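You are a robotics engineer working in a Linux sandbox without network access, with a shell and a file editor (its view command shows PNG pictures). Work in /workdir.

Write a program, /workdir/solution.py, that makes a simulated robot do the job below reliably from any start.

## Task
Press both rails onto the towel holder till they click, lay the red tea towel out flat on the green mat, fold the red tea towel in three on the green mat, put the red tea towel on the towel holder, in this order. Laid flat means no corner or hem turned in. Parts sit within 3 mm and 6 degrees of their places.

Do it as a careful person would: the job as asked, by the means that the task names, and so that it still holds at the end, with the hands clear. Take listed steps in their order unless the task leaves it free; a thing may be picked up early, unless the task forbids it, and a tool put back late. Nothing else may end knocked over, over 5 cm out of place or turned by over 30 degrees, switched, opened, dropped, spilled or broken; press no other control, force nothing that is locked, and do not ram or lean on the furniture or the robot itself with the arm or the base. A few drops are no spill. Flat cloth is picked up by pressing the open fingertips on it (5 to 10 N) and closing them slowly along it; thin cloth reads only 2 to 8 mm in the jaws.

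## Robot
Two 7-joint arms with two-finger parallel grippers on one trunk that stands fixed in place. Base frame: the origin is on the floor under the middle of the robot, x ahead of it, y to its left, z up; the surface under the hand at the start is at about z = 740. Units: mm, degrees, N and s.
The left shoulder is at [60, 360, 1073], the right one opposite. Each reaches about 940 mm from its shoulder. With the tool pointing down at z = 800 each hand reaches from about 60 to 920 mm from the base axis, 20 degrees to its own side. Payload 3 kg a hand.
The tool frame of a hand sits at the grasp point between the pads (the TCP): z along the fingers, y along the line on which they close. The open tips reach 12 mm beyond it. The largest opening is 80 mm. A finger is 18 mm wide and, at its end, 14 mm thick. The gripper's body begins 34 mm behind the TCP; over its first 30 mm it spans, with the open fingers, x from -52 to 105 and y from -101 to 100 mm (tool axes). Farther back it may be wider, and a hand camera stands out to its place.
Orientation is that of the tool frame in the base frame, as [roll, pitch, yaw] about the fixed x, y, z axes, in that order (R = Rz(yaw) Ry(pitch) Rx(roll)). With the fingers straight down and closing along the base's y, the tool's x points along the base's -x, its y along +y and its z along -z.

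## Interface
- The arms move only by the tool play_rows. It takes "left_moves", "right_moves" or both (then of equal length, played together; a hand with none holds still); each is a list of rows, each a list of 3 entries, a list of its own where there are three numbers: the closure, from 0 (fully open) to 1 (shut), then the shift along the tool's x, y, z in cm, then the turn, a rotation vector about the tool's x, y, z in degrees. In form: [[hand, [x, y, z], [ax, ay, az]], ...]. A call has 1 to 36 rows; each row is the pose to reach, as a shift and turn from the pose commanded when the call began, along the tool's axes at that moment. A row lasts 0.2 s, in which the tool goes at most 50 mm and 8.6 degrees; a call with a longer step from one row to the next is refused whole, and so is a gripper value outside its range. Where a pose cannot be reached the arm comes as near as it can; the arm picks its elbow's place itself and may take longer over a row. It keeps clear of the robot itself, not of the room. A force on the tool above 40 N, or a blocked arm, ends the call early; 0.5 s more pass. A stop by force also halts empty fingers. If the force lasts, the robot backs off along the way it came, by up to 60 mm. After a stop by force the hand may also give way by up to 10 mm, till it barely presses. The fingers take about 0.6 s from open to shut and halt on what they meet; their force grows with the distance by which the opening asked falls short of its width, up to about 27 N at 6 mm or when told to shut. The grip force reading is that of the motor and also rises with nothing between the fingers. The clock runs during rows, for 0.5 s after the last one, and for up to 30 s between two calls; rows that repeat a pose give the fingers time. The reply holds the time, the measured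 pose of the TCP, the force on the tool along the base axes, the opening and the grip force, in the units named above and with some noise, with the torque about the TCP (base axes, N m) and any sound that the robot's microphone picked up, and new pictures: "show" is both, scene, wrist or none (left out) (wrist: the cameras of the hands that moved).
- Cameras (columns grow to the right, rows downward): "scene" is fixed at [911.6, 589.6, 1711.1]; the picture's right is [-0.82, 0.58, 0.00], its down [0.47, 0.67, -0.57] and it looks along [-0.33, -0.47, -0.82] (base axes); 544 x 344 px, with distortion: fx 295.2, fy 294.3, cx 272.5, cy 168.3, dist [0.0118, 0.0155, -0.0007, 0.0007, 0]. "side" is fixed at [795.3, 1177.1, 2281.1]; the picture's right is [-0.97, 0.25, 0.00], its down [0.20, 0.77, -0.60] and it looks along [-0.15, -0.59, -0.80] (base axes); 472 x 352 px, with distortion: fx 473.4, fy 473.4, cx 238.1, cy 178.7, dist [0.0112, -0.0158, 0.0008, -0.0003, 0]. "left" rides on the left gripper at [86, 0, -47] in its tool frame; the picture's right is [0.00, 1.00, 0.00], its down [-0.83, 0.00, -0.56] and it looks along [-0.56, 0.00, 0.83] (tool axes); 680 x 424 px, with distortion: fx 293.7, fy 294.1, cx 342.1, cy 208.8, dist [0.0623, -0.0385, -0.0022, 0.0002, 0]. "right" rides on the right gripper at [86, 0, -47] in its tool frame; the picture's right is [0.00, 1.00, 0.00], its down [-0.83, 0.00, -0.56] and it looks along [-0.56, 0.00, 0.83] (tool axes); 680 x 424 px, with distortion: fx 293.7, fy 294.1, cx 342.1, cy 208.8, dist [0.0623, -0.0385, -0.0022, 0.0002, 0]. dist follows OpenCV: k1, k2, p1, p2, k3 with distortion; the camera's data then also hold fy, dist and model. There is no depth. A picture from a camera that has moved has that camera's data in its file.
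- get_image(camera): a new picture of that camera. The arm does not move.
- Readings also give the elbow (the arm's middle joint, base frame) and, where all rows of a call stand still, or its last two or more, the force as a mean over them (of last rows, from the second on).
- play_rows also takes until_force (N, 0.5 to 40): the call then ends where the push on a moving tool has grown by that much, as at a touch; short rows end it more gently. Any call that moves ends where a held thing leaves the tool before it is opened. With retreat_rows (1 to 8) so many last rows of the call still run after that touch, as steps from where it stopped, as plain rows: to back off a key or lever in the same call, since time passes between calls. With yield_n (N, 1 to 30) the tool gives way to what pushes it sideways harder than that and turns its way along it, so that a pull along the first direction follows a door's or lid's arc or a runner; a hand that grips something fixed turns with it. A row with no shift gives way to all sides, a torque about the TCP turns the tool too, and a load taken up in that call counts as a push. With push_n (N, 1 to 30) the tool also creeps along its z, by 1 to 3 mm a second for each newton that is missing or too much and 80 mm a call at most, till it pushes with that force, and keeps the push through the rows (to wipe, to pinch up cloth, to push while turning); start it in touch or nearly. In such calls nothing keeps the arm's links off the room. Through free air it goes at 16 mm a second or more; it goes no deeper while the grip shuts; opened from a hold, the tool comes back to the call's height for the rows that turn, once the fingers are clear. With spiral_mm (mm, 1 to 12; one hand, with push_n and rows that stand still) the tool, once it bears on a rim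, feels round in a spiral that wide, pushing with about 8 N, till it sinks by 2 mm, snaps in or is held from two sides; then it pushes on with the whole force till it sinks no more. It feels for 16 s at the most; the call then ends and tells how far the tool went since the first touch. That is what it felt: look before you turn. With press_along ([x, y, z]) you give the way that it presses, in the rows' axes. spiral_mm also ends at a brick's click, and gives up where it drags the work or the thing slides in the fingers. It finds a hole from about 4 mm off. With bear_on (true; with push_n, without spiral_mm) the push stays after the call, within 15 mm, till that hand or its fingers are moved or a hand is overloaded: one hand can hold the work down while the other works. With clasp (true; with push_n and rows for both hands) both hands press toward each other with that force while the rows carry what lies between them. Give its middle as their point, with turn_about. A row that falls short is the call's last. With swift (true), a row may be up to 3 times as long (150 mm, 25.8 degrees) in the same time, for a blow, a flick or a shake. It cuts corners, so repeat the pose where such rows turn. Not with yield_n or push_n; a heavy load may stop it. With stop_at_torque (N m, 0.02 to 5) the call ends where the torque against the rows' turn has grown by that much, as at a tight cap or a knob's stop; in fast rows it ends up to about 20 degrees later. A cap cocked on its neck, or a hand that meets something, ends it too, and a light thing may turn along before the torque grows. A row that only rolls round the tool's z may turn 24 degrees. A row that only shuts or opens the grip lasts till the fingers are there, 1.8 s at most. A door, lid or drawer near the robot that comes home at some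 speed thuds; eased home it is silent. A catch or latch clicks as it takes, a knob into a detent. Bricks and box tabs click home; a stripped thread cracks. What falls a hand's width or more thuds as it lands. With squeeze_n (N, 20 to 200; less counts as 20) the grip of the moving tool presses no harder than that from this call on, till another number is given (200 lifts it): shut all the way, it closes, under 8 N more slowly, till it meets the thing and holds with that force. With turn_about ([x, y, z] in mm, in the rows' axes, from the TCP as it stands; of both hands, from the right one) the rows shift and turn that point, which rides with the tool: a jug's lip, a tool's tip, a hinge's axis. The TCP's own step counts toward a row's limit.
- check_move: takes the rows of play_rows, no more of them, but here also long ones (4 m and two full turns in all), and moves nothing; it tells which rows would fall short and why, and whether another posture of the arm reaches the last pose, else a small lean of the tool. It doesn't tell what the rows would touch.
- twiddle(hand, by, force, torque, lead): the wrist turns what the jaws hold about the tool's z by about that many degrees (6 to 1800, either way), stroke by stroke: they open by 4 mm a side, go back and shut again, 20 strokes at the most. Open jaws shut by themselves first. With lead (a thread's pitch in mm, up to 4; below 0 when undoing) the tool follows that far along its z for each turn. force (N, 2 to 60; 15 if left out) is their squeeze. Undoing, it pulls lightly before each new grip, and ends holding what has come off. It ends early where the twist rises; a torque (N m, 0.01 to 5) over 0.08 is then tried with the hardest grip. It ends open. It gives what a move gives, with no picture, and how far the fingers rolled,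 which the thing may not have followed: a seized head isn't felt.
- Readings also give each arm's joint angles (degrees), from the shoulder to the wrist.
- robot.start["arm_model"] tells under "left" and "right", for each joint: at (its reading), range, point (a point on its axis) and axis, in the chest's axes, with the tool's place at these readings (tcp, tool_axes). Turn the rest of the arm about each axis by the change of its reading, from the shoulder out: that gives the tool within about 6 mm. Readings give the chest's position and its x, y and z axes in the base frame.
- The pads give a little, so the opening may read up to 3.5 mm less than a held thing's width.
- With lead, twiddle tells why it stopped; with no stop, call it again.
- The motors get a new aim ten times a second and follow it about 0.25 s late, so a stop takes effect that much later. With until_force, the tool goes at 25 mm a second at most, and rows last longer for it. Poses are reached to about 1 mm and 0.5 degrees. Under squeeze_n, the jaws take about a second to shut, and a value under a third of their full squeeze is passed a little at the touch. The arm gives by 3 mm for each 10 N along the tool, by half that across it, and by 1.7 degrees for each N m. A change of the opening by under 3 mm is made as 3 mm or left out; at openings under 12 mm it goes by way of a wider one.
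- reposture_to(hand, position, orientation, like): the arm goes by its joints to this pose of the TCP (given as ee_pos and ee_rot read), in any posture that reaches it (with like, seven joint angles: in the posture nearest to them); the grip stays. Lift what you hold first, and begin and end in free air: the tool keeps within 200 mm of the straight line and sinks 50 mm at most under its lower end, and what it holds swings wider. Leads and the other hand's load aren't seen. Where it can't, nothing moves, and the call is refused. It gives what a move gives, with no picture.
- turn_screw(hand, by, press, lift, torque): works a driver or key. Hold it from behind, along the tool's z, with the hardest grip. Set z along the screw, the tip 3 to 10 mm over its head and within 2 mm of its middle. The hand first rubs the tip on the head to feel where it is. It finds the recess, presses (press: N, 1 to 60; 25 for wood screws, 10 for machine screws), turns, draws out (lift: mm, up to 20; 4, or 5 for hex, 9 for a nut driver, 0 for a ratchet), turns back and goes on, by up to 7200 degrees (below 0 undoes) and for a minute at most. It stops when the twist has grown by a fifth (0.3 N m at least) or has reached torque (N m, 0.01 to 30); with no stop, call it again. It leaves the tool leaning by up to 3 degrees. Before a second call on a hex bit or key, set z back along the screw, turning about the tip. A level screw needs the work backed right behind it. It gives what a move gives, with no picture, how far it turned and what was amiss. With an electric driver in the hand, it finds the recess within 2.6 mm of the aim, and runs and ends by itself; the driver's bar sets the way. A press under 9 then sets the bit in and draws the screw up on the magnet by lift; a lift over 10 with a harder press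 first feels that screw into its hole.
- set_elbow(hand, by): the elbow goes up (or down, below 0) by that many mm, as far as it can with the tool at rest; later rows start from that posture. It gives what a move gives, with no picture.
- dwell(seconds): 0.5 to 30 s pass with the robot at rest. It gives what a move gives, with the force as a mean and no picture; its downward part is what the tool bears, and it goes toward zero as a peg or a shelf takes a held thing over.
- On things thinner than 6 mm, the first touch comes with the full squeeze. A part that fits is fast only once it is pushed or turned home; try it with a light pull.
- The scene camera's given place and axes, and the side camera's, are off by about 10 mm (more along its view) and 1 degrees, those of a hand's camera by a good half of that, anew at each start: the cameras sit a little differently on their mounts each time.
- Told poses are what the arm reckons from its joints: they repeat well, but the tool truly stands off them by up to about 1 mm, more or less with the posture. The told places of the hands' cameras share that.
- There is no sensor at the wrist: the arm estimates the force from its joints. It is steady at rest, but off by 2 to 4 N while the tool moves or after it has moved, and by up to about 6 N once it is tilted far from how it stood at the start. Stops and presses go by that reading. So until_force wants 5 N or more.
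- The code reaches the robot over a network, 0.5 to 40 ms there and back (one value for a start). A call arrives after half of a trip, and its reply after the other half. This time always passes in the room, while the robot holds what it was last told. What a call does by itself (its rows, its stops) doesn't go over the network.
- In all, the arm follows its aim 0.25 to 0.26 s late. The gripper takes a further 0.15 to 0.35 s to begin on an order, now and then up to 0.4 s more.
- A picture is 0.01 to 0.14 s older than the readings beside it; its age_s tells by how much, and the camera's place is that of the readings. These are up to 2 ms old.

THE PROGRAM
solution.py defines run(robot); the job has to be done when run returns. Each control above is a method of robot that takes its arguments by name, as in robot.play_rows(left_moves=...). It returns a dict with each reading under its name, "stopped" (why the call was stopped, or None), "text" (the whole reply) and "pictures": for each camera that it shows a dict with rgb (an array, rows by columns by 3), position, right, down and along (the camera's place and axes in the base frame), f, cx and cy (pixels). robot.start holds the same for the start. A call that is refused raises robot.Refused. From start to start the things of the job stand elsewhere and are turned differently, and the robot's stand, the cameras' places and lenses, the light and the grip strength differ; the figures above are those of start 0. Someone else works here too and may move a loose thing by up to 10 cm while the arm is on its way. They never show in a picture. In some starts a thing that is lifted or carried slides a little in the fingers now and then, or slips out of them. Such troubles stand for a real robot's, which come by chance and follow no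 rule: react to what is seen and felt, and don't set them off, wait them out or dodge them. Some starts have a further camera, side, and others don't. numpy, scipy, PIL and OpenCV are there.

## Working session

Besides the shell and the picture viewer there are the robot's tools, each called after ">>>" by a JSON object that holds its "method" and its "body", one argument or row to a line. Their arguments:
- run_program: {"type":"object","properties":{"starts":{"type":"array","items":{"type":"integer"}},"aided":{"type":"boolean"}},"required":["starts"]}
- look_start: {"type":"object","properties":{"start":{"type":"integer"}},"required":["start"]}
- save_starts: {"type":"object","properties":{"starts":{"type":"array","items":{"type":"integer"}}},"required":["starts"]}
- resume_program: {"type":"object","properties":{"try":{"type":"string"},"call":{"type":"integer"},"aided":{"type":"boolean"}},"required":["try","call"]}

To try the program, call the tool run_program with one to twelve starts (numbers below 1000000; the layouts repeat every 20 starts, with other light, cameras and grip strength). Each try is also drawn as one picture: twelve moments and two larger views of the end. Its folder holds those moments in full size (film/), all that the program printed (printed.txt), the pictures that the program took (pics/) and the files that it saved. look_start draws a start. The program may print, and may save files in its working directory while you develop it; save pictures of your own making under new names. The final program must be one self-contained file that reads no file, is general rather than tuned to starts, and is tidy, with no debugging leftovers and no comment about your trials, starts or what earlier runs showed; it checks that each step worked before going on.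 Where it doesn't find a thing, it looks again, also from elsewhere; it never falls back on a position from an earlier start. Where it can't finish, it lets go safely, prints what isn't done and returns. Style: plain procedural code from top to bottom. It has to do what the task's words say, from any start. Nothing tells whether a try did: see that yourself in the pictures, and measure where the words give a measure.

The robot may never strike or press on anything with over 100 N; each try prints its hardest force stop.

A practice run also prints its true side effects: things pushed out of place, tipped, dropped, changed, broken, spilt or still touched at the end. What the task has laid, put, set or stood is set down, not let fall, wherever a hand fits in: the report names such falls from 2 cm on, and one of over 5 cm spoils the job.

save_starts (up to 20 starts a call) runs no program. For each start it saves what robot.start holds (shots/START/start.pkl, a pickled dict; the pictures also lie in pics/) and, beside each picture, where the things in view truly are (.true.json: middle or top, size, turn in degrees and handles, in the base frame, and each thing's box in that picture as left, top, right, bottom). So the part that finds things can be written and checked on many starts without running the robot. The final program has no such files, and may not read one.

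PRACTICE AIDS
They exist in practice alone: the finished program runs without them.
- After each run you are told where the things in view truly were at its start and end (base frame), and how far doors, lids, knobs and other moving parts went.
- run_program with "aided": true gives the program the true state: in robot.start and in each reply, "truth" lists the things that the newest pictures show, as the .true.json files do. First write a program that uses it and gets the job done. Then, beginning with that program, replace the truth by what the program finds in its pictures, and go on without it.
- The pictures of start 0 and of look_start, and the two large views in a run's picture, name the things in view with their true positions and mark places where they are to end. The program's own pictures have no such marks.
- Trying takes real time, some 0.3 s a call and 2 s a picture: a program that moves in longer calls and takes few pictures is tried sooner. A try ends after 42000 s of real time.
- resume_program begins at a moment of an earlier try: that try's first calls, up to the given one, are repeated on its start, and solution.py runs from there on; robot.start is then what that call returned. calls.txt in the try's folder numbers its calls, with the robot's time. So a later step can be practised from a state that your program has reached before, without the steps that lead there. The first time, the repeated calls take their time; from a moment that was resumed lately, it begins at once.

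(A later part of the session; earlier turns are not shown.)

View /tmp/a.png

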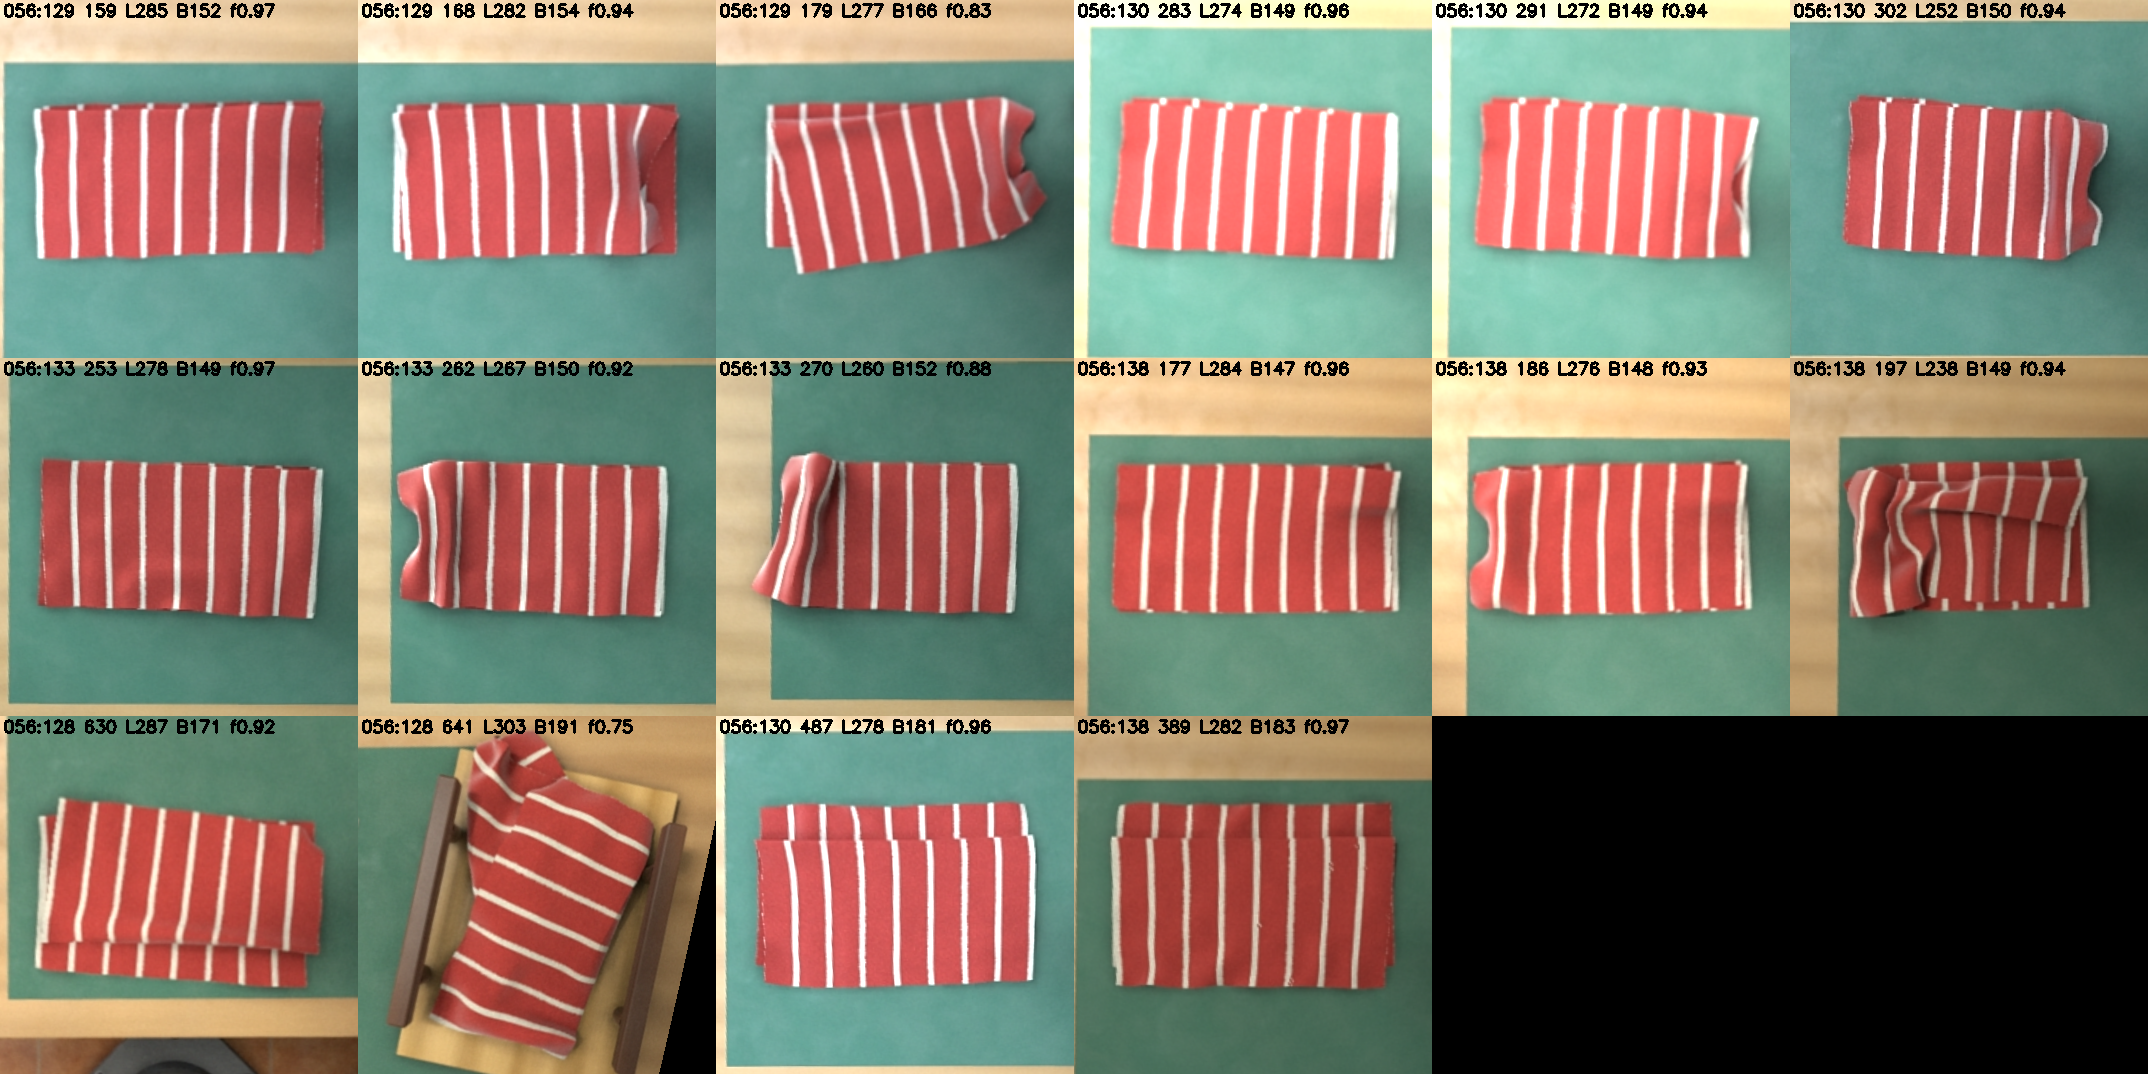

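```bash
cd /workdir; ls; wc -l src/*; cat src/60_cloth.py
```

```text
__pycache__
build.sh
dev
pics
runs
shots
solution.py
src
start0
   74 src/10_head.py
  282 src/20_motion.py
  240 src/30_vision.py
  328 src/40_rails.py
  312 src/50_cloth_vision.py
  287 src/60_cloth.py
   62 src/90_run.py
 1585 total
# ---------------------------------------------------------------- handling the towel

def touch_down(robot, poses, opening):
    """Brings the open fingertips down to these poses on the cloth."""
    farthest = max(touch[0] for touch, _ in poses.values())
    above = {hand: (touch + [0, 0, 45 if touch[0] < farthest - 100 else 95], axes, opening)
             for hand, (touch, axes) in poses.items()}
    if not (go(robot, **above) if len(above) == 2 else go_alone(robot, *next(iter(above.items())))):
        return False
    return travel(robot, **{hand: [(touch + [0, 0, rise], axes) for rise in (28, 14, 5, 0)]
                            for hand, (touch, axes) in poses.items()})


def pinch(robot, spots, opening=60):
    """Presses the open fingertips on the cloth and shuts them along it."""
    if not touch_down(robot, pinch_poses(spots)[0], opening):
        return False
    for shares in ((1, 1, 1, 1, 0.8, 0.6, 0.4, 0.2, 0, 0), (0, 0, 0)):
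        if play(robot, {hand: [pose(hand) + (opening * share,) for share in shares] for hand in spots}, push_n=8):
            break
    travel(robot, rest=1, **{hand: [(pose(hand)[0] + [0, 0, 12], pose(hand)[1])] for hand in spots})
    return holds(*spots)


def draw_hem(robot, spots, shifts):
    """Presses the open fingertips on a hem and slides it over the mat, which pulls the ridges out of the towel."""
    lasts, _ = pinch_poses({hand: (xy + shifts[hand], yaw) for hand, (xy, yaw) in spots.items()})
    if touch_down(robot, {hand: (last - at(shifts[hand], 0), axes) for hand, (last, axes) in lasts.items()}, 60):
        longest = max(np.linalg.norm(shift) for shift in shifts.values())
        pace = 14 if all(may_press(hand, last[:2]) for hand, (last, _) in lasts.items()) else 7
        steps = np.r_[0, 0, 0, np.linspace(0, 1, min(6 + int(longest / pace), 33))]
        play(robot, {hand: [(pose(hand)[0] + s * at(shift, 0), pose(hand)[1], 60) for s in steps]
                     for hand, shift in shifts.items()}, push_n=7)
    lift_off(robot, HANDS)


def put_down(robot):
    """Lowers whatever cloth is still held to the table, away from its edge and from the holder, and opens both hands."""
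    high = [hand for hand in HANDS if holds(hand) and pose(hand)[0][2] > surface(pose(hand)[0][:2]) + 45]
    if high:
        middle = state['mat']['xy']
        places = np.array([pose(hand)[0] for hand in high])
        shift = np.array([np.clip(middle[0] + 20, 500, 640) - places[:, 0].mean(), max(middle[1] - 150 - places[:, 1].min(), 0), 0])
        for hand in HANDS:
            if hand not in high and not holds(hand):
                go(robot, **{hand: parked(hand)})
        for step in (40, 20):
            routes = {hand: [leaning(hand, place + shift, yaw_of(pose(hand)[1])),
                             pitched(hand, at(place + shift, TABLE + 28), yaw_of(pose(hand)[1]))]
                      for hand, place in zip(high, places)}
            if max(pose(hand)[0][2] for hand in high) > TABLE + 45:
                travel(robot, step=step, **routes)
                places = np.array([pose(hand)[0] for hand in high])
                shift = np.array([40, 0, 0])
    shut = [hand for hand in HANDS if state['opening'][hand] == 0]
    if shut:
        let_go(robot, shut, 60)


def grip_tip(robot, hand, towel, tip):
    """Pinches the towel as near to a point of its rim as both fingertips fit, and farther in if that fails."""
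    for attempt in range(3):
        spot = towel and tip_spot(towel, hand, tip, 5 + 25 * attempt)
        if not spot:
            break
        if pinch(robot, {hand: spot}, opening=56 + 6 * attempt):
            return True
        let_go(robot, [hand], 60)
        towel = spot_towel(look(robot, hand, spot[0], 0, 400))
    return False


def hang_and_trail(robot, hand):
    """Lets the towel hang from one hand, then lays it in a band toward that hand's side; returns where the band begins."""
    middle = state['mat']['xy']
    if hand == 'left':
        yaw, first, last = -70, middle[1] / 2 - 60, middle[1] / 2 + 450
    else:
        yaw, first, last = 70, min(middle[1] + 280, 215), max(middle[1] - 230, state['board']['xy'][1] + holder_reach()[0] + 105)
    begin = np.array([np.clip(middle[0] - 20, 470, 570), first])
    position, axes = pose(hand)
    lifted = at(position, 1050) + 0.3 * at(begin - position[:2], 0)
    route = [(position + [0, 0, 60], axes), leaning(hand, lifted, easy_yaw(hand, lifted)), leaning(hand, at(begin, 1275), yaw)]
    if travel(robot, rest=3, **{hand: route}) and holds(hand):
        if travel(robot, **{hand: [pitched(hand, at((begin[0], last), 775), yaw)]}) and holds(hand):
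            return begin
    return None


def carry_both(robot, turns, places, **options):
    """Takes both hands through (middle, z, half their distance, yaw), each turned by its own angle from that yaw."""
    route = []
    for middle, z, half, yaw in places:
        tilted = pitchings if z < 800 else leanings
        route.append(easiest({hand: tilted(hand, at(middle + side * half * way(yaw + 90), z), yaw + turns[hand])
                              for hand, side in zip(HANDS, (1, -1))})[0])
    if not travel(robot, **options, **{hand: [poses[hand] for poses in route] for hand in HANDS}):
        return False
    return holds(*HANDS) and all(np.linalg.norm(pose(hand)[0] - route[-1][hand][0]) < 25 for hand in HANDS)


def between_hands():
    """The middle between the hands, half their distance, and the way they face."""
    left, right = pose('left')[0][:2], pose('right')[0][:2]
    return (left + right) / 2, np.linalg.norm(left - right) / 2, nearest_turn(heading(left - right) - 90, 0, 360)


def hang(robot, turns, place, top, widest):
    """Lifts what both hands hold till it hangs free over a place and draws it taut; half its width, or None if it slipped."""
    middle, half, yaw = between_hands()
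    half = min(half, widest - 15)
    if not carry_both(robot, turns, [(middle + s * (place - middle), z, half, yaw * turned) for s, z, turned in
                                     ((0.1, 830, 0.8), (0.45, (top + 860) / 2, 0.4), (0.85, top + 15, 0), (1, top, 0))],
                      step=40, rest=1):
        return None
    slack = carry_both(robot, turns, [(place, top, widest, 0)], step=5, until_force=5)
    return between_hands()[1] - (0 if slack else 3) if holds(*HANDS) else None


def hang_and_lay(robot, turns, widest, height, end, onward, landing):
    """Lets the towel hang from both hands at a height and lays it down along x or against it, till they are at `end`."""
    half = hang(robot, turns, end - [onward * (height - 5), 0], TABLE + height, widest)
    places = [(end + [onward * along, 0], TABLE + up, half, 0) for along, up in landing]
    return bool(half) and carry_both(robot, turns, places[:1], step=35) and carry_both(robot, turns, places[1:], step=12)


def lay_flat(robot, length, onward, y):
    """Lays the towel across the work place, at that y, from the hem of that length whose corners the hands hold.

    The hands come down backward, which makes the flap beyond their pinches fall outward, and then draw the slack out.
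    """
    end = np.array([work_place()[0] + onward * SHORT / 2, y])
    hang_and_lay(robot, CAMERAS_OUT, length / 2 - 8, 280 if length == LONG else 415, end, onward, LANDING)


def take_first_tip(robot, towel, spurned):
    """Pinches a tip of the towel and returns the hand, or None; a tip that wouldn't be gripped joins the spurned ones."""
    hand, tip = first_tip(towel, spurned) or (None, None)
    if hand and not grip_tip(robot, hand, towel, tip):
        spurned.append(tip)
        return None
    spurned.clear()
    state['cramped'] = CRAMPED if hand else state['cramped'] - 25
    return hand


def open_out(robot, hand):
    """Works the towel that one hand holds toward a lie in which a hem shows.

    Hung by any part and trailed, the towel ends in a corner. Held there too, it hangs folded on the line between
    the hands, and laid down like that it shows other corners with their hems. If it is too short for both hands,
    it is first hung by that corner.
    """
    other, side = ('right', 1) if hand == 'left' else ('left', -1)
    for last_try in (False, True):
        begin = hang_and_trail(robot, hand)
        towel = begin is not None and holder_aside() and spot_towel(look(robot, other, begin + [0, side * 110], 0, 400))
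        if not towel:
            return
        corner = towel['rim'][np.argmin(side * towel['rim'][:, 1])]
        if grip_tip(robot, other, towel, corner):
            break
        put_down(robot)
        if last_try or not grip_tip(robot, hand, towel, corner):
            return
    turns = {hand: nearest_turn(yaw_of(pose(hand)[1]) - between_hands()[2], CAMERAS_OUT[hand], 360) for hand in HANDS}
    hang_and_lay(robot, turns, 240, 300, np.array([work_place()[0] + 90, 50]), 1, DIAGONAL_LANDING)


def spread_towel(robot, xy):
    """Works the towel till it lies flat on the mat; returns how it lies then, or None."""
    last_way, lays, open_lays, draws, spurned = 0, 0, 0, 0, []
    while state['readings']['time_s'] < PATIENCE and state['cramped'] > CRAMPED - 110:
        towel = look_at_towel(robot, xy)
        flat = towel and lies_flat(towel, open_lays // 3)
        if not towel or flat and off_mat(towel) < 2:
            return towel
        if not holder_aside() and np.linalg.norm(towel['xy'] - state['board']['xy']) > 200:
            if not move_holder(robot, clear_place()):
                break
            continue
        may_draw = holder_aside() and draws < 2 + 2 * flat
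        may_lay = holder_aside() and lays < (8 if towel['opened'] > OPEN else 3)
        drawing = may_draw and hem_to_draw(towel, state['mat']['xy'] if flat else work_place(), last_way)
        hem = may_lay and not drawing and choose_hem(towel, last_way)
        xy = towel['xy']
        if drawing:
            draw_hem(robot, *drawing)
            draws += 1
        elif hem:
            spots, length, onward = hem
            lays, open_lays, draws = lays + 1, open_lays + (towel['opened'] > OPEN), 0
            if pinch(robot, spots, 56):
                y = work_place()[1] if length == LONG and towel['opened'] > OPEN else max(work_place()[1], 0)
                lay_flat(robot, length, onward, y)
                last_way, xy = onward * (length == LONG), np.array([work_place()[0] + 20, y + 20])
        else:
            last_way, lays, draws = 0, 0, 0
            hand = take_first_tip(robot, towel, spurned)
            if hand:
                open_out(robot, hand)
                xy = np.array([work_place()[0] + 20, 50])
        put_down(robot)
    return None


def fold_towel(robot, towel, attempt):
    """Lifts the towel at a third of its length, lays its long end on the mat and the two other thirds back over that."""
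    choices = fold_pinches(towel)
    if not choices or not pinch(robot, choices[attempt % len(choices)]):
        return False
    held, _, facing = between_hands()
    onward = -np.sign((towel['xy'] - held) @ way(facing)) * way(0)
    middle = state['mat']['xy']
    hem = middle + [np.clip(520 - middle[0], -50, 50), 80] - LONG / 6 * onward
    half = hang(robot, CAMERAS_OUT, hem - 28 * onward, TABLE + 320, SHORT / 2)
    if not half or not carry_both(robot, CAMERAS_OUT, [(hem + along * onward, TABLE + height, half, 0)
                                                       for along, height in FOLDING], step=20):
        return False
    here = {hand: pose(hand) for hand in HANDS}
    play(robot, {hand: [(position + at(-onward * shift, rise), axes, 30) for shift, rise in
                        ((0, 0), (13, 1), (26, 2), (38, 3), (47, 20), (47, 60))]
                 for hand, (position, axes) in here.items()})
    return True


def carry_plan(towel):
    """Which end of the folded towel to take and at which yaw, and the way and yaw for laying it on the holder."""
    middle, _, _, angle = outline_box(towel)
    strip = towel['points'][np.abs((towel['points'] - middle) @ way(angle + 90)) < 15] - middle
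    board, plans = state['board'], []
    for lead, onward, flip in itertools.product((angle, angle + 180), (board['yaw'], board['yaw'] + 180), (-90, 90)):
        grip = middle + ((strip @ way(lead)).max() - 36) * way(lead)
        begin, end = (board['xy'] + s * way(onward) for s in (-200, 145))
        yaws = [nearest_turn(course + flip, easy_yaw('right', xy), 360) for course, xy in ((lead, grip), (onward, end))]
        strain = max(abs(yaw - easy_yaw('right', xy)) for yaw, xy in zip(yaws, (grip, end)))
        spare = min(spare_reach('right', at(xy, z), down(0)) for xy, z in
                    ((grip, TABLE + 20), (begin, BOARD_TOP + 265), (end, BOARD_TOP + 20)))
        room = min(room_at_wall(xy, yaws[1]) for xy in (begin, end)) - 10 - 200 * over_rails(grip, yaws[0])[0]
        plans.append((min(spare, 10) + 3 * min(room, 0) - max(strain, 90) - 0.05 * abs(yaws[1] - yaws[0]),
                      (grip, way(lead), yaws[0], way(onward), yaws[1])))
    return max(plans, key=lambda item: item[0])[1]


def scoop(robot, grip, outward, yaw):
    """Pinches the folded towel with one fingertip on the mat just past its end, which turns all layers up between the pads."""
    axes = down(yaw, 0, -2.5 * np.sign(outward @ way(yaw + 90)))
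    if not go_alone(robot, 'right', (at(grip, TABLE + 70), axes, 80)):
        return False
    travel(robot, right=[(at(grip, TABLE + z), axes) for z in (45, 33, 24, 17)])
    play(robot, {'right': [pose('right') + (width,) for width in (80, 80, 80, 70, 60, 50, 40, 30, 20, 10, 0, 0)]}, push_n=10)
    travel(robot, step=25, rest=1, right=[(at(grip, TABLE + 30), axes), (at(grip - 25 * outward, TABLE + 100), axes)])
    return holds('right')


def lay_end(robot, xy, onward, yaw):
    """Draws the held end of the folded towel down to a place, and lets the part between the pads fall onward."""
    z, axes = surface(xy) + 19, down(yaw, 8)
    route = [(at(xy - back * onward, z + rise), down(yaw, pitch)) for back, rise, pitch in ((45, 40, 0), (12, 14, 5), (0, 0, 8))]
    if not travel(robot, step=25, rest=1, right=route) or not holds('right'):
        return False
    play(robot, {'right': [(at(xy + on * onward, z + rise), axes, width) for on, rise, width in
                           ((0, 0, 70), (4, 1, 70), (12, 2, 70), (20, 3, 70), (20, 3, 70), (26, 18, 70), (42, 28, 70), (50, 70, 70))]})
    return True


def carry_stack(robot, towel):
    """Lifts the folded towel by one end and draws it onto the holder between the rails; False if it slipped.

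    The lower end brushes over the board's edge on its way in, so that its corners don't turn under.
    """
    grip, outward, yaw, onward, last_yaw = carry_plan(towel)
    if not scoop(robot, grip, outward, yaw):
        return False
    if not 3.3 < gap('right') < 7:
        lay_end(robot, grip + 5 * outward, outward, yaw)
        return False
    middle, end = towel['xy'], state['board']['xy'] + 92 * onward
    top, begin = BAR_HEIGHT + 275, end - 292 * onward
    route = [(at(middle, top - 70), yaw)]
    route += [(at(middle + s * (begin - middle), top), yaw + s * (last_yaw - yaw)) for s in np.sin(np.linspace(0, np.pi / 2, 21)) ** 2]
    route += [(at(begin, BOARD_TOP + 265), last_yaw)]
    if not travel(robot, step=35, rest=5, right=[leaning('right', place, turn) for place, turn in route]) or not holds('right'):
        return False
    travel(robot, step=25, right=[(at(begin + 76 * onward, BOARD_TOP + 222), down(last_yaw))])
    return lay_end(robot, end, onward, last_yaw)
```

```bash
cd /workdir; cat src/90_run.py; cat src/10_head.py; cat src/20_motion.py
```

```text
# ---------------------------------------------------------------- the job

def stow_towel(robot, towel):
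    """Slides the holder back beside the folded towel and lays that on it; returns how the towel lies then."""
    short = max(state['home'][1] + holder_reach()[1] + 20 - towel['rim'][:, 1].min(), 0)
    if not move_holder(robot, state['home'] + short * unit(state['board']['xy'] - state['home'])):
        return None
    for _ in range(3):
        towel = look_at_towel(robot, towel['xy'], 'right')
        if not towel or not lies_folded(towel) or off_mat(towel) > 30:
            break
        carried = carry_stack(robot, towel)
        put_down(robot)
        if carried:
            look_at_holder(robot)
            return look_at_towel(robot, state['board']['xy'], 'right', BOARD_TOP + 6)
    return towel


def do_job(robot):
    """Goes through the steps in their order; returns what is left undone, or None."""
    if not survey(robot):
        return 'the mat or the holder was not found, so nothing was begun'
    if not mount_rails(robot):
        return 'the rails are not both clicked on; the towel was not begun'
    if not move_holder(robot, clear_place()):
        return 'the holder could not be slid clear of the mat; the towel was not begun'
    undone, xy = 'the towel is not folded in three and on the holder', state['mat']['xy'] + [0, MAT[1] / 2]
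    for attempt in range(5):
        towel = spread_towel(robot, xy)
        if not towel:
            undone = 'the towel is not laid flat, folded or on the holder'
            break
        folded = fold_towel(robot, towel, attempt)
        put_down(robot)
        xy = state['mat']['xy']
        towel = folded and look_at_towel(robot, xy + [0, 60])
        if towel and lies_folded(towel) and off_mat(towel) < 2:
            towel = stow_towel(robot, towel)
            if not towel:
                break
            if lies_folded(towel, 25) and on_holder(towel):
                undone = None
                break
            xy = towel['xy']
    astray = np.linalg.norm(state['board']['xy'] - state['home']) > 35
    if (astray or state['popped']) and not move_holder(robot, state['home'] if astray else state['board']['xy']):
        return (undone + '; ' if undone else '') + 'the holder is not back in its place with both rails on'
    return undone


def run(robot):
    state.clear()
    state.update(readings=robot.start, opening={hand: 80 for hand in HANDS}, clicks=0, clicked=set(), popped=False,
                 cramped=CRAMPED, rails=[], tints={}, mount={hand: np.zeros(6) for hand in HANDS})
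    try:
        undone = do_job(robot)
    except robot.Refused as refusal:
        undone = f'the job broke off at a refused move ({refusal})'
    put_down(robot)
    go(robot, **{hand: parked(hand) for hand in HANDS})
    print(f'Not done: {undone}.' if undone else 'Done: both rails clicked on, the towel folded in three and on the holder.')
"""Mounts the rails on the towel holder, spreads and folds the tea towel, and lays it on the holder.

Lengths are in mm and angles in degrees, in the robot's base frame.
"""
import itertools

import cv2
import numpy as np
from scipy.optimize import least_squares
from scipy.spatial.transform import Rotation

TABLE = 740.0
MAT = (340.0, 510.0, 0.0)           # sizes: along a thing's own axis, across it, height
BOARD = (310.0, 220.0, 14.0)
BAR = (220.0, 18.0, 18.0)
BOARD_TOP = TABLE + BOARD[2]
FOOT = 30.0                         # a rail's bar stands on two feet of this height
BAR_HEIGHT = BOARD_TOP + FOOT + BAR[2] / 2
SEATED = BAR_HEIGHT - 6             # the tool's height when it holds a mounted rail
SEAT = 100.0                        # from the holder's axis to a row of pegs
FEELING = [(0, 0, 0), (0, 1.7, 0), (0, -1.7, 0), (1.7, 0, 0), (-1.7, 0, 0), (0, 0, 1), (0, 0, -1), (1.7, 1.7, 0),
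           (-1.7, -1.7, 0), (1.7, -1.7, 0), (-1.7, 1.7, 0), (0, 3.4, 0), (0, -3.4, 0), (3.4, 0, 0), (-3.4, 0, 0)]
FEET = 70.0                         # from a rail's middle to its feet
WALL = 640.0                        # how far the table reaches to the right of the mat's middle
FRONT = 215.0                       # and how far toward the robot
FROM_INSIDE = 80.0                  # yaws round this one keep the right wrist away from the wall
LONG, SHORT = 450.0, 280.0          # the towel's hems
FOLDING = [(0, 296), (160, 140), (112, 127), (68, 92), (42, 50), (33, 23)]      # from the lowest hem: onward, up
LANDING = [(-30, 59), (-56, 26), (-60, 19), (0, 19)]        # of a held hem, from its last place: onward, up
DIAGONAL_LANDING = [(0, 50), (0, 17)]
CRAMPED = 385.0                     # nearer to its shoulder than this a hand presses only if nothing else can be gripped
APART = 215.0                       # a hand that works alone keeps at least this far from the other
PATIENCE = 1500.0                   # seconds after which the towel isn't taken up anew
BUNCHED = 0.41                      # share of the towel that shows while its corners are still several layers thick
OPEN = 0.6                          # share of the towel that shows once only its hems are still amiss
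KINKED, MISSING = 30, 60            # misfits given to a corner that lacks only its tip, and to one that doesn't show
RED = -1.15                         # tint level below which the towel begins
HANDS = ('left', 'right')
CAMERAS_OUT = {'left': -90, 'right': 90}      # yaws of two hands that hold cloth side by side
SHOULDER = {'left': np.array([60.0, 360.0, 1073.0]), 'right': np.array([60.0, -360.0, 1073.0])}
UPPER_ARM_ROLL = {'left': 90, 'right': 45}    # past this the elbow swings out, on the right toward the wall
USUAL_POSTURE = {'left': [-20, -25, 0, 140, 0, 65, -20], 'right': [0, -25, 0, 140, 0, 65, 0]}

state = {}                          # latest readings, grip orders and camera corrections


# ---------------------------------------------------------------- geometry

def unit(v):
    v = np.asarray(v, float)
    return v / max(np.linalg.norm(v), 1e-9)


def heading(v):
    return float(np.degrees(np.arctan2(v[1], v[0])))


def way(angle):
    return np.array([np.cos(np.radians(angle)), np.sin(np.radians(angle))])


def nearest_turn(angle, wanted, period=180):
    return (angle - wanted + period / 2) % period - period / 2 + wanted


def at(xy, z):
    return np.array([xy[0], xy[1], z], float)


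def down(yaw=0.0, pitch=0.0, roll=0.0):
    """Fingers down, the camera's side away from `yaw`; pitch tips the fingers back under the camera."""
    return Rotation.from_euler('ZYX', [yaw, pitch, roll], degrees=True).as_matrix() @ np.diag([-1.0, 1.0, -1.0])


# ---------------------------------------------------------------- moving

def pose(hand):
    readings = state['readings']
    return (np.array(readings[hand + '_ee_pos'], float),
            Rotation.from_euler('xyz', readings[hand + '_ee_rot'], degrees=True).as_matrix())


def gap(hand):
    return state['readings'][hand + '_width']


def holds(*hands):
    return all(gap(hand) > 1.0 and state['opening'][hand] == 0 for hand in hands)


def spare_reach(hand, position, axes):
    """How much farther the arm could stretch or fold at this pose of the tool."""
    arm = position - 207 * axes[:, 2] - SHOULDER[hand]
    along = arm @ axes[:, 2]
    wrist = np.hypot(np.linalg.norm(arm - along * axes[:, 2]) - 88, along)
    return min(705 - wrist, wrist - 255)


def may_press(hand, xy):
    return np.linalg.norm(xy - SHOULDER[hand][:2], axis=-1) > state['cramped']


def clear_of_other(hand, xy):
    other = HANDS[hand == 'left']
    place, room = (pose(other)[0], APART) if holds(other) else (parked(other)[0], APART + 35)
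    return np.linalg.norm(xy - place[:2]) > room


def easy_yaw(hand, xy):
    """The yaw at which the wrist is near the middle of its range."""
    return heading(xy[:2] - SHOULDER[hand][:2]) + (-30 if hand == 'left' else 30)


def within_turn(hand, xy, yaw):
    return abs(nearest_turn(yaw - easy_yaw(hand, xy), 0, 360)) < 148


def yaw_of(axes):
    return heading(axes[:2, 1]) - 90


def spun(axes, angle):
    return Rotation.from_euler('z', angle, degrees=True).as_matrix() @ axes


def leanings(hand, position, yaw):
    """Poses with the fingers down but pointing more and more outward or inward."""
    outward = unit(position[:2] - SHOULDER[hand][:2])
    return [(position, Rotation.from_rotvec([lean * outward[1], -lean * outward[0], 0], degrees=True).as_matrix() @ down(yaw))
            for lean in sorted(range(-30, 46, 5), key=abs)]


def over_rails(xy, yaw, camera_side=116):
    """Whether the gripper's body, out to that far on the camera's side, is over a rail with the fingers at these places."""
    over = np.zeros(np.size(xy) // 2, bool)
    for rail, along in itertools.product(state['rails'], np.linspace(-BAR[0] / 2, BAR[0] / 2, 9)):
        offset = np.reshape(xy, (-1, 2)) - rail['xy'] - along * way(rail['yaw'])
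        over |= (offset @ way(yaw) > -64) & (offset @ way(yaw) < camera_side) & (np.abs(offset @ way(yaw + 90)) < 113)
    return over


def pitchings(hand, position, yaw):
    """Poses with the fingertips level and the hand pitched more and more, as far as table and rails allow."""
    cramped = position[2] < 780 and over_rails(position[:2], yaw)[0]
    return [(position, down(yaw, pitch)) for pitch in (0, -5, 5, -10, 10, -15, 15, -19, 20, 25, 30) if pitch > 15 or not cramped]


def arm_shape(hand, position, axes):
    """The wrist's bend at this pose with the elbow up, and rows of middle and radius that stand for arm and gripper."""
    flange = position - 207 * axes[:, 2]
    arm = flange - SHOULDER[hand]
    outward = unit(arm - (arm @ axes[:, 2]) * axes[:, 2])
    wrist = flange - 88 * outward
    line, length = unit(wrist - SHOULDER[hand]), np.clip(np.linalg.norm(wrist - SHOULDER[hand]), 150, 715)
    along = (327 ** 2 - 393 ** 2 + length ** 2) / (2 * length)
    elbow = SHOULDER[hand] + along * line + np.sqrt(327 ** 2 - along ** 2) * unit([0, 0, 1] - line[2] * line)
    inner = np.cross(axes[:, 2], outward) * (1 if hand == 'left' else -1)
    balls = [(elbow + s * (wrist - elbow) + aside * inner, radius) for s, aside, radius in
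             ((0, 0, 70), (0.2, 0, 62), (0.4, 15, 62), (0.55, 65, 42), (0.7, 80, 38), (0.85, 80, 42), (1, 80, 52), (1, 0, 52))]
    balls += [(position - back * axes[:, 2], 46) for back in (115, 160, 205, 250)]
    balls += [(position + axes @ [x, y, -62], 35) for x, y in ((0, -70), (0, -25), (0, 25), (0, 70), (72, 0), (-22, 0))]
    return (heading([(wrist - elbow) @ axes[:, 2], (wrist - elbow) @ outward]) - 12,
            np.array([np.r_[middle, radius] for middle, radius in balls]))


def arm_gap(one, other):
    return (np.linalg.norm(one[:, None, :3] - other[:, :3], axis=2) - one[:, None, 3] - other[:, 3]).min()


def easiest(options):
    """Of each hand's poses the first that lie within reach and keep the arms apart, and by how much they miss that.

    A nearly straight wrist and an elbow behind the shoulder are avoided too, since the arm may swing round there.
    """
    rated = [[(min(spare_reach(hand, *option) - 8, 0), rank, *arm_shape(hand, *option), option)
              for rank, option in enumerate(poses)] for hand, poses in options.items()]
    best = None
    for choice in itertools.product(*rated):
        misses, ranks, bends, balls, poses = zip(*choice)
        miss = sum(misses) + (min(arm_gap(*balls) - 35, 0) if len(balls) == 2 else 0)
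        merit = miss - 0.1 * sum(ranks) + 0.1 * sum(min(bend - 14, 0) for bend in bends)
        merit += 0.04 * sum(min(shape[0, 0] - 75, 0) for shape in balls)
        if best is None or merit > best[0]:
            best = merit, dict(zip(options, poses)), -miss
    return best[1:]


def leaning(hand, position, yaw):
    return easiest({hand: leanings(hand, position, yaw)})[0][hand]


def pitched(hand, position, yaw):
    return easiest({hand: pitchings(hand, position, yaw)})[0][hand]


def play(robot, rows, **options):
    """Plays rows of (position, axes, opening) in the base frame, one list for each hand that moves."""
    moves = {}
    for hand, poses in rows.items():
        start, axes = pose(hand)
        moves[hand + '_moves'] = [[float(1 - opening / 80), ((position - start) @ axes / 10).tolist(),
                                   Rotation.from_matrix(axes.T @ turned).as_rotvec(degrees=True).tolist()]
                                  for position, turned, opening in poses]
    reply = state['readings'] = robot.play_rows(**moves, **options)
    for hand, poses in rows.items():
        state['opening'][hand] = poses[-1][2]
    heard = ' '.join(line for line in reply['text'].splitlines() if line.startswith('heard'))
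    state['clicks'] += 'snap' in heard or 'click' in heard
    state['popped'] |= 'pop' in heard
    return not reply['stopped']


def travel(robot, step=45, rest=0, **named):
    """Takes hands through equally many waypoints (position, axes[, opening]); False if it was stopped."""
    routes = {hand: named.pop(hand) for hand in HANDS if hand in named}
    last = {hand: pose(hand) + (state['opening'][hand],) for hand in routes}
    rows = {hand: [] for hand in routes}
    for goals in zip(*routes.values()):
        goals = {hand: (tuple(goal) + last[hand][2:])[:3] for hand, goal in zip(routes, goals)}
        shifts = {hand: goal[0] - last[hand][0] for hand, goal in goals.items()}
        turns = {hand: Rotation.from_matrix(last[hand][1].T @ goal[1]).as_rotvec() for hand, goal in goals.items()}
        count = int(0.99 + max(max(np.linalg.norm(shifts[hand]) / step, np.degrees(np.linalg.norm(turns[hand])) / 8)
                               for hand in routes))
        for hand, goal in goals.items():
            rows[hand] += [(last[hand][0] + s * shifts[hand],
                            last[hand][1] @ Rotation.from_rotvec(s * turns[hand]).as_matrix(), goal[2])
                           for s in np.arange(1, count + 1) / count]
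        last = goals
    rows = {hand: poses + [last[hand]] * max(rest, not poses) for hand, poses in rows.items()}
    if not play(robot, {hand: poses[:36] for hand, poses in rows.items()}, **named):
        return False
    remaining = {hand: poses[36:] for hand, poses in rows.items() if len(poses) > 36}
    return not remaining or travel(robot, 49, **remaining, **named)


def lift_off(robot, hands):
    """Takes the fingertips off what they press on, slowly at first so that it doesn't spring."""
    here = {hand: pose(hand) + (state['opening'][hand],) for hand in hands}
    play(robot, {hand: [(position + [0, 0, rise], axes, opening) for rise in (1.5, 3, 5, 12, 40, 80)]
                 for hand, (position, axes, opening) in here.items()})


def let_go(robot, hands, opening=50, rise=70):
    here = {hand: pose(hand) for hand in hands}
    play(robot, {hand: [(position, axes, opening)] for hand, (position, axes) in here.items()})
    travel(robot, **{hand: [(position + [0, 0, 15], axes), (position + [0, 0, rise], axes)]
                     for hand, (position, axes) in here.items()})


def press_and_slide(robot, touch, axes, shift, opening, force):
    """Presses the right fingertips on a thing and slides it over the table."""
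    if not go_alone(robot, 'right', (touch + [0, 0, 90], axes, opening)):
        return
    travel(robot, right=[(touch + [0, 0, 12], axes)])
    travel(robot, step=4, until_force=6, right=[(touch - [0, 0, 8], axes)])
    position = pose('right')[0]
    steps = np.r_[0, 0, 0, np.linspace(0, 1, 2 + min(int(np.linalg.norm(shift) / 10), 28)), 1, 1]
    play(robot, {'right': [(position + s * at(shift, 0), axes, opening) for s in steps]}, push_n=force)
    lift_off(robot, ['right'])


def parked(hand):
    return at((440, 480 if hand == 'left' else -370), 1030), down(0, 25), 14


def viewpoint(hand, xy, yaw, height):
    """The pose from which the hand's camera sees a place on the table past the nearly shut fingers."""
    for pitch in range(23, -26, -4):
        axes = down(yaw, pitch)
        sight = axes @ [-0.39, 0, 0.92]
        position = at(xy, TABLE) + sight * height / sight[2] - axes @ [86, 0, -47]
        if spare_reach(hand, position, axes) > 10:
            break
    return position, axes, 14


def raise_elbow(robot, hand):
    """Brings an elbow that has swung out sideways back over the arm."""
    outward = unit(pose(hand)[0][:2] - SHOULDER[hand][:2])
    elbow = np.array(state['readings'][hand + '_elbow'])[:2] - SHOULDER[hand][:2]
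    if abs(elbow @ [-outward[1], outward[0]]) > 140:
        state['readings'] = robot.set_elbow(hand=hand, by=250)


def unroll(robot, hand, upper_limit=180):
    """Parks an empty hand by way of its joints if its forearm has rolled over or its upper arm past a limit; True if it did."""
    joints = state['readings'][hand + '_joint angles']
    if abs(joints[4]) < 115 and abs(joints[2]) < upper_limit or holds(hand):
        return False
    position, axes = pose(hand)
    if position[2] < 895:
        travel(robot, **{hand: [(at(position, 900), axes)]})
    position, axes, _ = parked(hand)
    try:
        state['readings'] = robot.reposture_to(hand=hand, position=position.tolist(), like=USUAL_POSTURE[hand],
                                               orientation=Rotation.from_matrix(axes).as_euler('xyz', degrees=True).tolist())
    except robot.Refused:
        return False
    return True


def drawn_apart(places):
    """The two hands' places, moved out to their own sides till one arm can pass the other."""
    left, right = places['left'], places['right']
    low = min(right[1], max((left[1] + right[1]) / 2 - 170, -400))
    return {hand: np.array([max(places[hand][0], 370), y, places[hand][2]])
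            for hand, y in zip(HANDS, (max(left[1], low + 340), low))}


def route_between(goals):
    """Waypoints to one pose for each hand: above the rails, clear of each other and with the wrists within their range."""
    starts = {hand: at(pose(hand)[0], max(pose(hand)[0][2], 850)) for hand in goals}
    leaving, nearing = starts, {hand: at(goal[0], max(goal[0][2], 850)) for hand, goal in goals.items()}
    if len(goals) == 2:
        leaving, nearing = drawn_apart(leaving), drawn_apart(nearing)
    routes = {}
    for hand, goal in goals.items():
        position, axes = pose(hand)
        turn = (nearest_turn(yaw_of(goal[1]), easy_yaw(hand, goal[0]), 360)
                - nearest_turn(yaw_of(axes), easy_yaw(hand, position), 360))
        halfway = Rotation.from_matrix([spun(axes, turn / 2), spun(goal[1], -turn / 2)]).mean().as_matrix()
        routes[hand] = [(starts[hand], axes), (leaving[hand], axes), ((leaving[hand] + nearing[hand]) / 2, halfway, goal[2]),
                        (nearing[hand], goal[1]), goal]
    return routes


def go(robot, **goals):
    """Moves empty hands to one pose each; False if they didn't get there."""
    for hand in goals:
        unroll(robot, hand, UPPER_ARM_ROLL[hand])
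    for _ in range(2):
        arrived = travel(robot, rest=1, **route_between(goals))
        for hand in goals:
            raise_elbow(robot, hand)
        if not any([unroll(robot, hand) for hand in goals]):
            break
    return arrived and all(np.linalg.norm(pose(hand)[0] - goal[0]) < 25 for hand, goal in goals.items())


def go_alone(robot, hand, goal):
    """Moves one hand to a pose while the other, unless it holds something, stands aside."""
    other = HANDS[hand == 'left']
    if holds(other) or np.linalg.norm(pose(other)[0] - parked(other)[0]) < 30:
        return go(robot, **{hand: goal})
    return go(robot, **{hand: goal, other: parked(other)})


def photo(robot, hand):
    return make_view(robot.get_image(camera=hand)['pictures'][hand], hand, *pose(hand), gap(hand))


def look(robot, hand, xy, yaw, height):
    go_alone(robot, hand, viewpoint(hand, xy, yaw, height))
    return photo(robot, hand)
```

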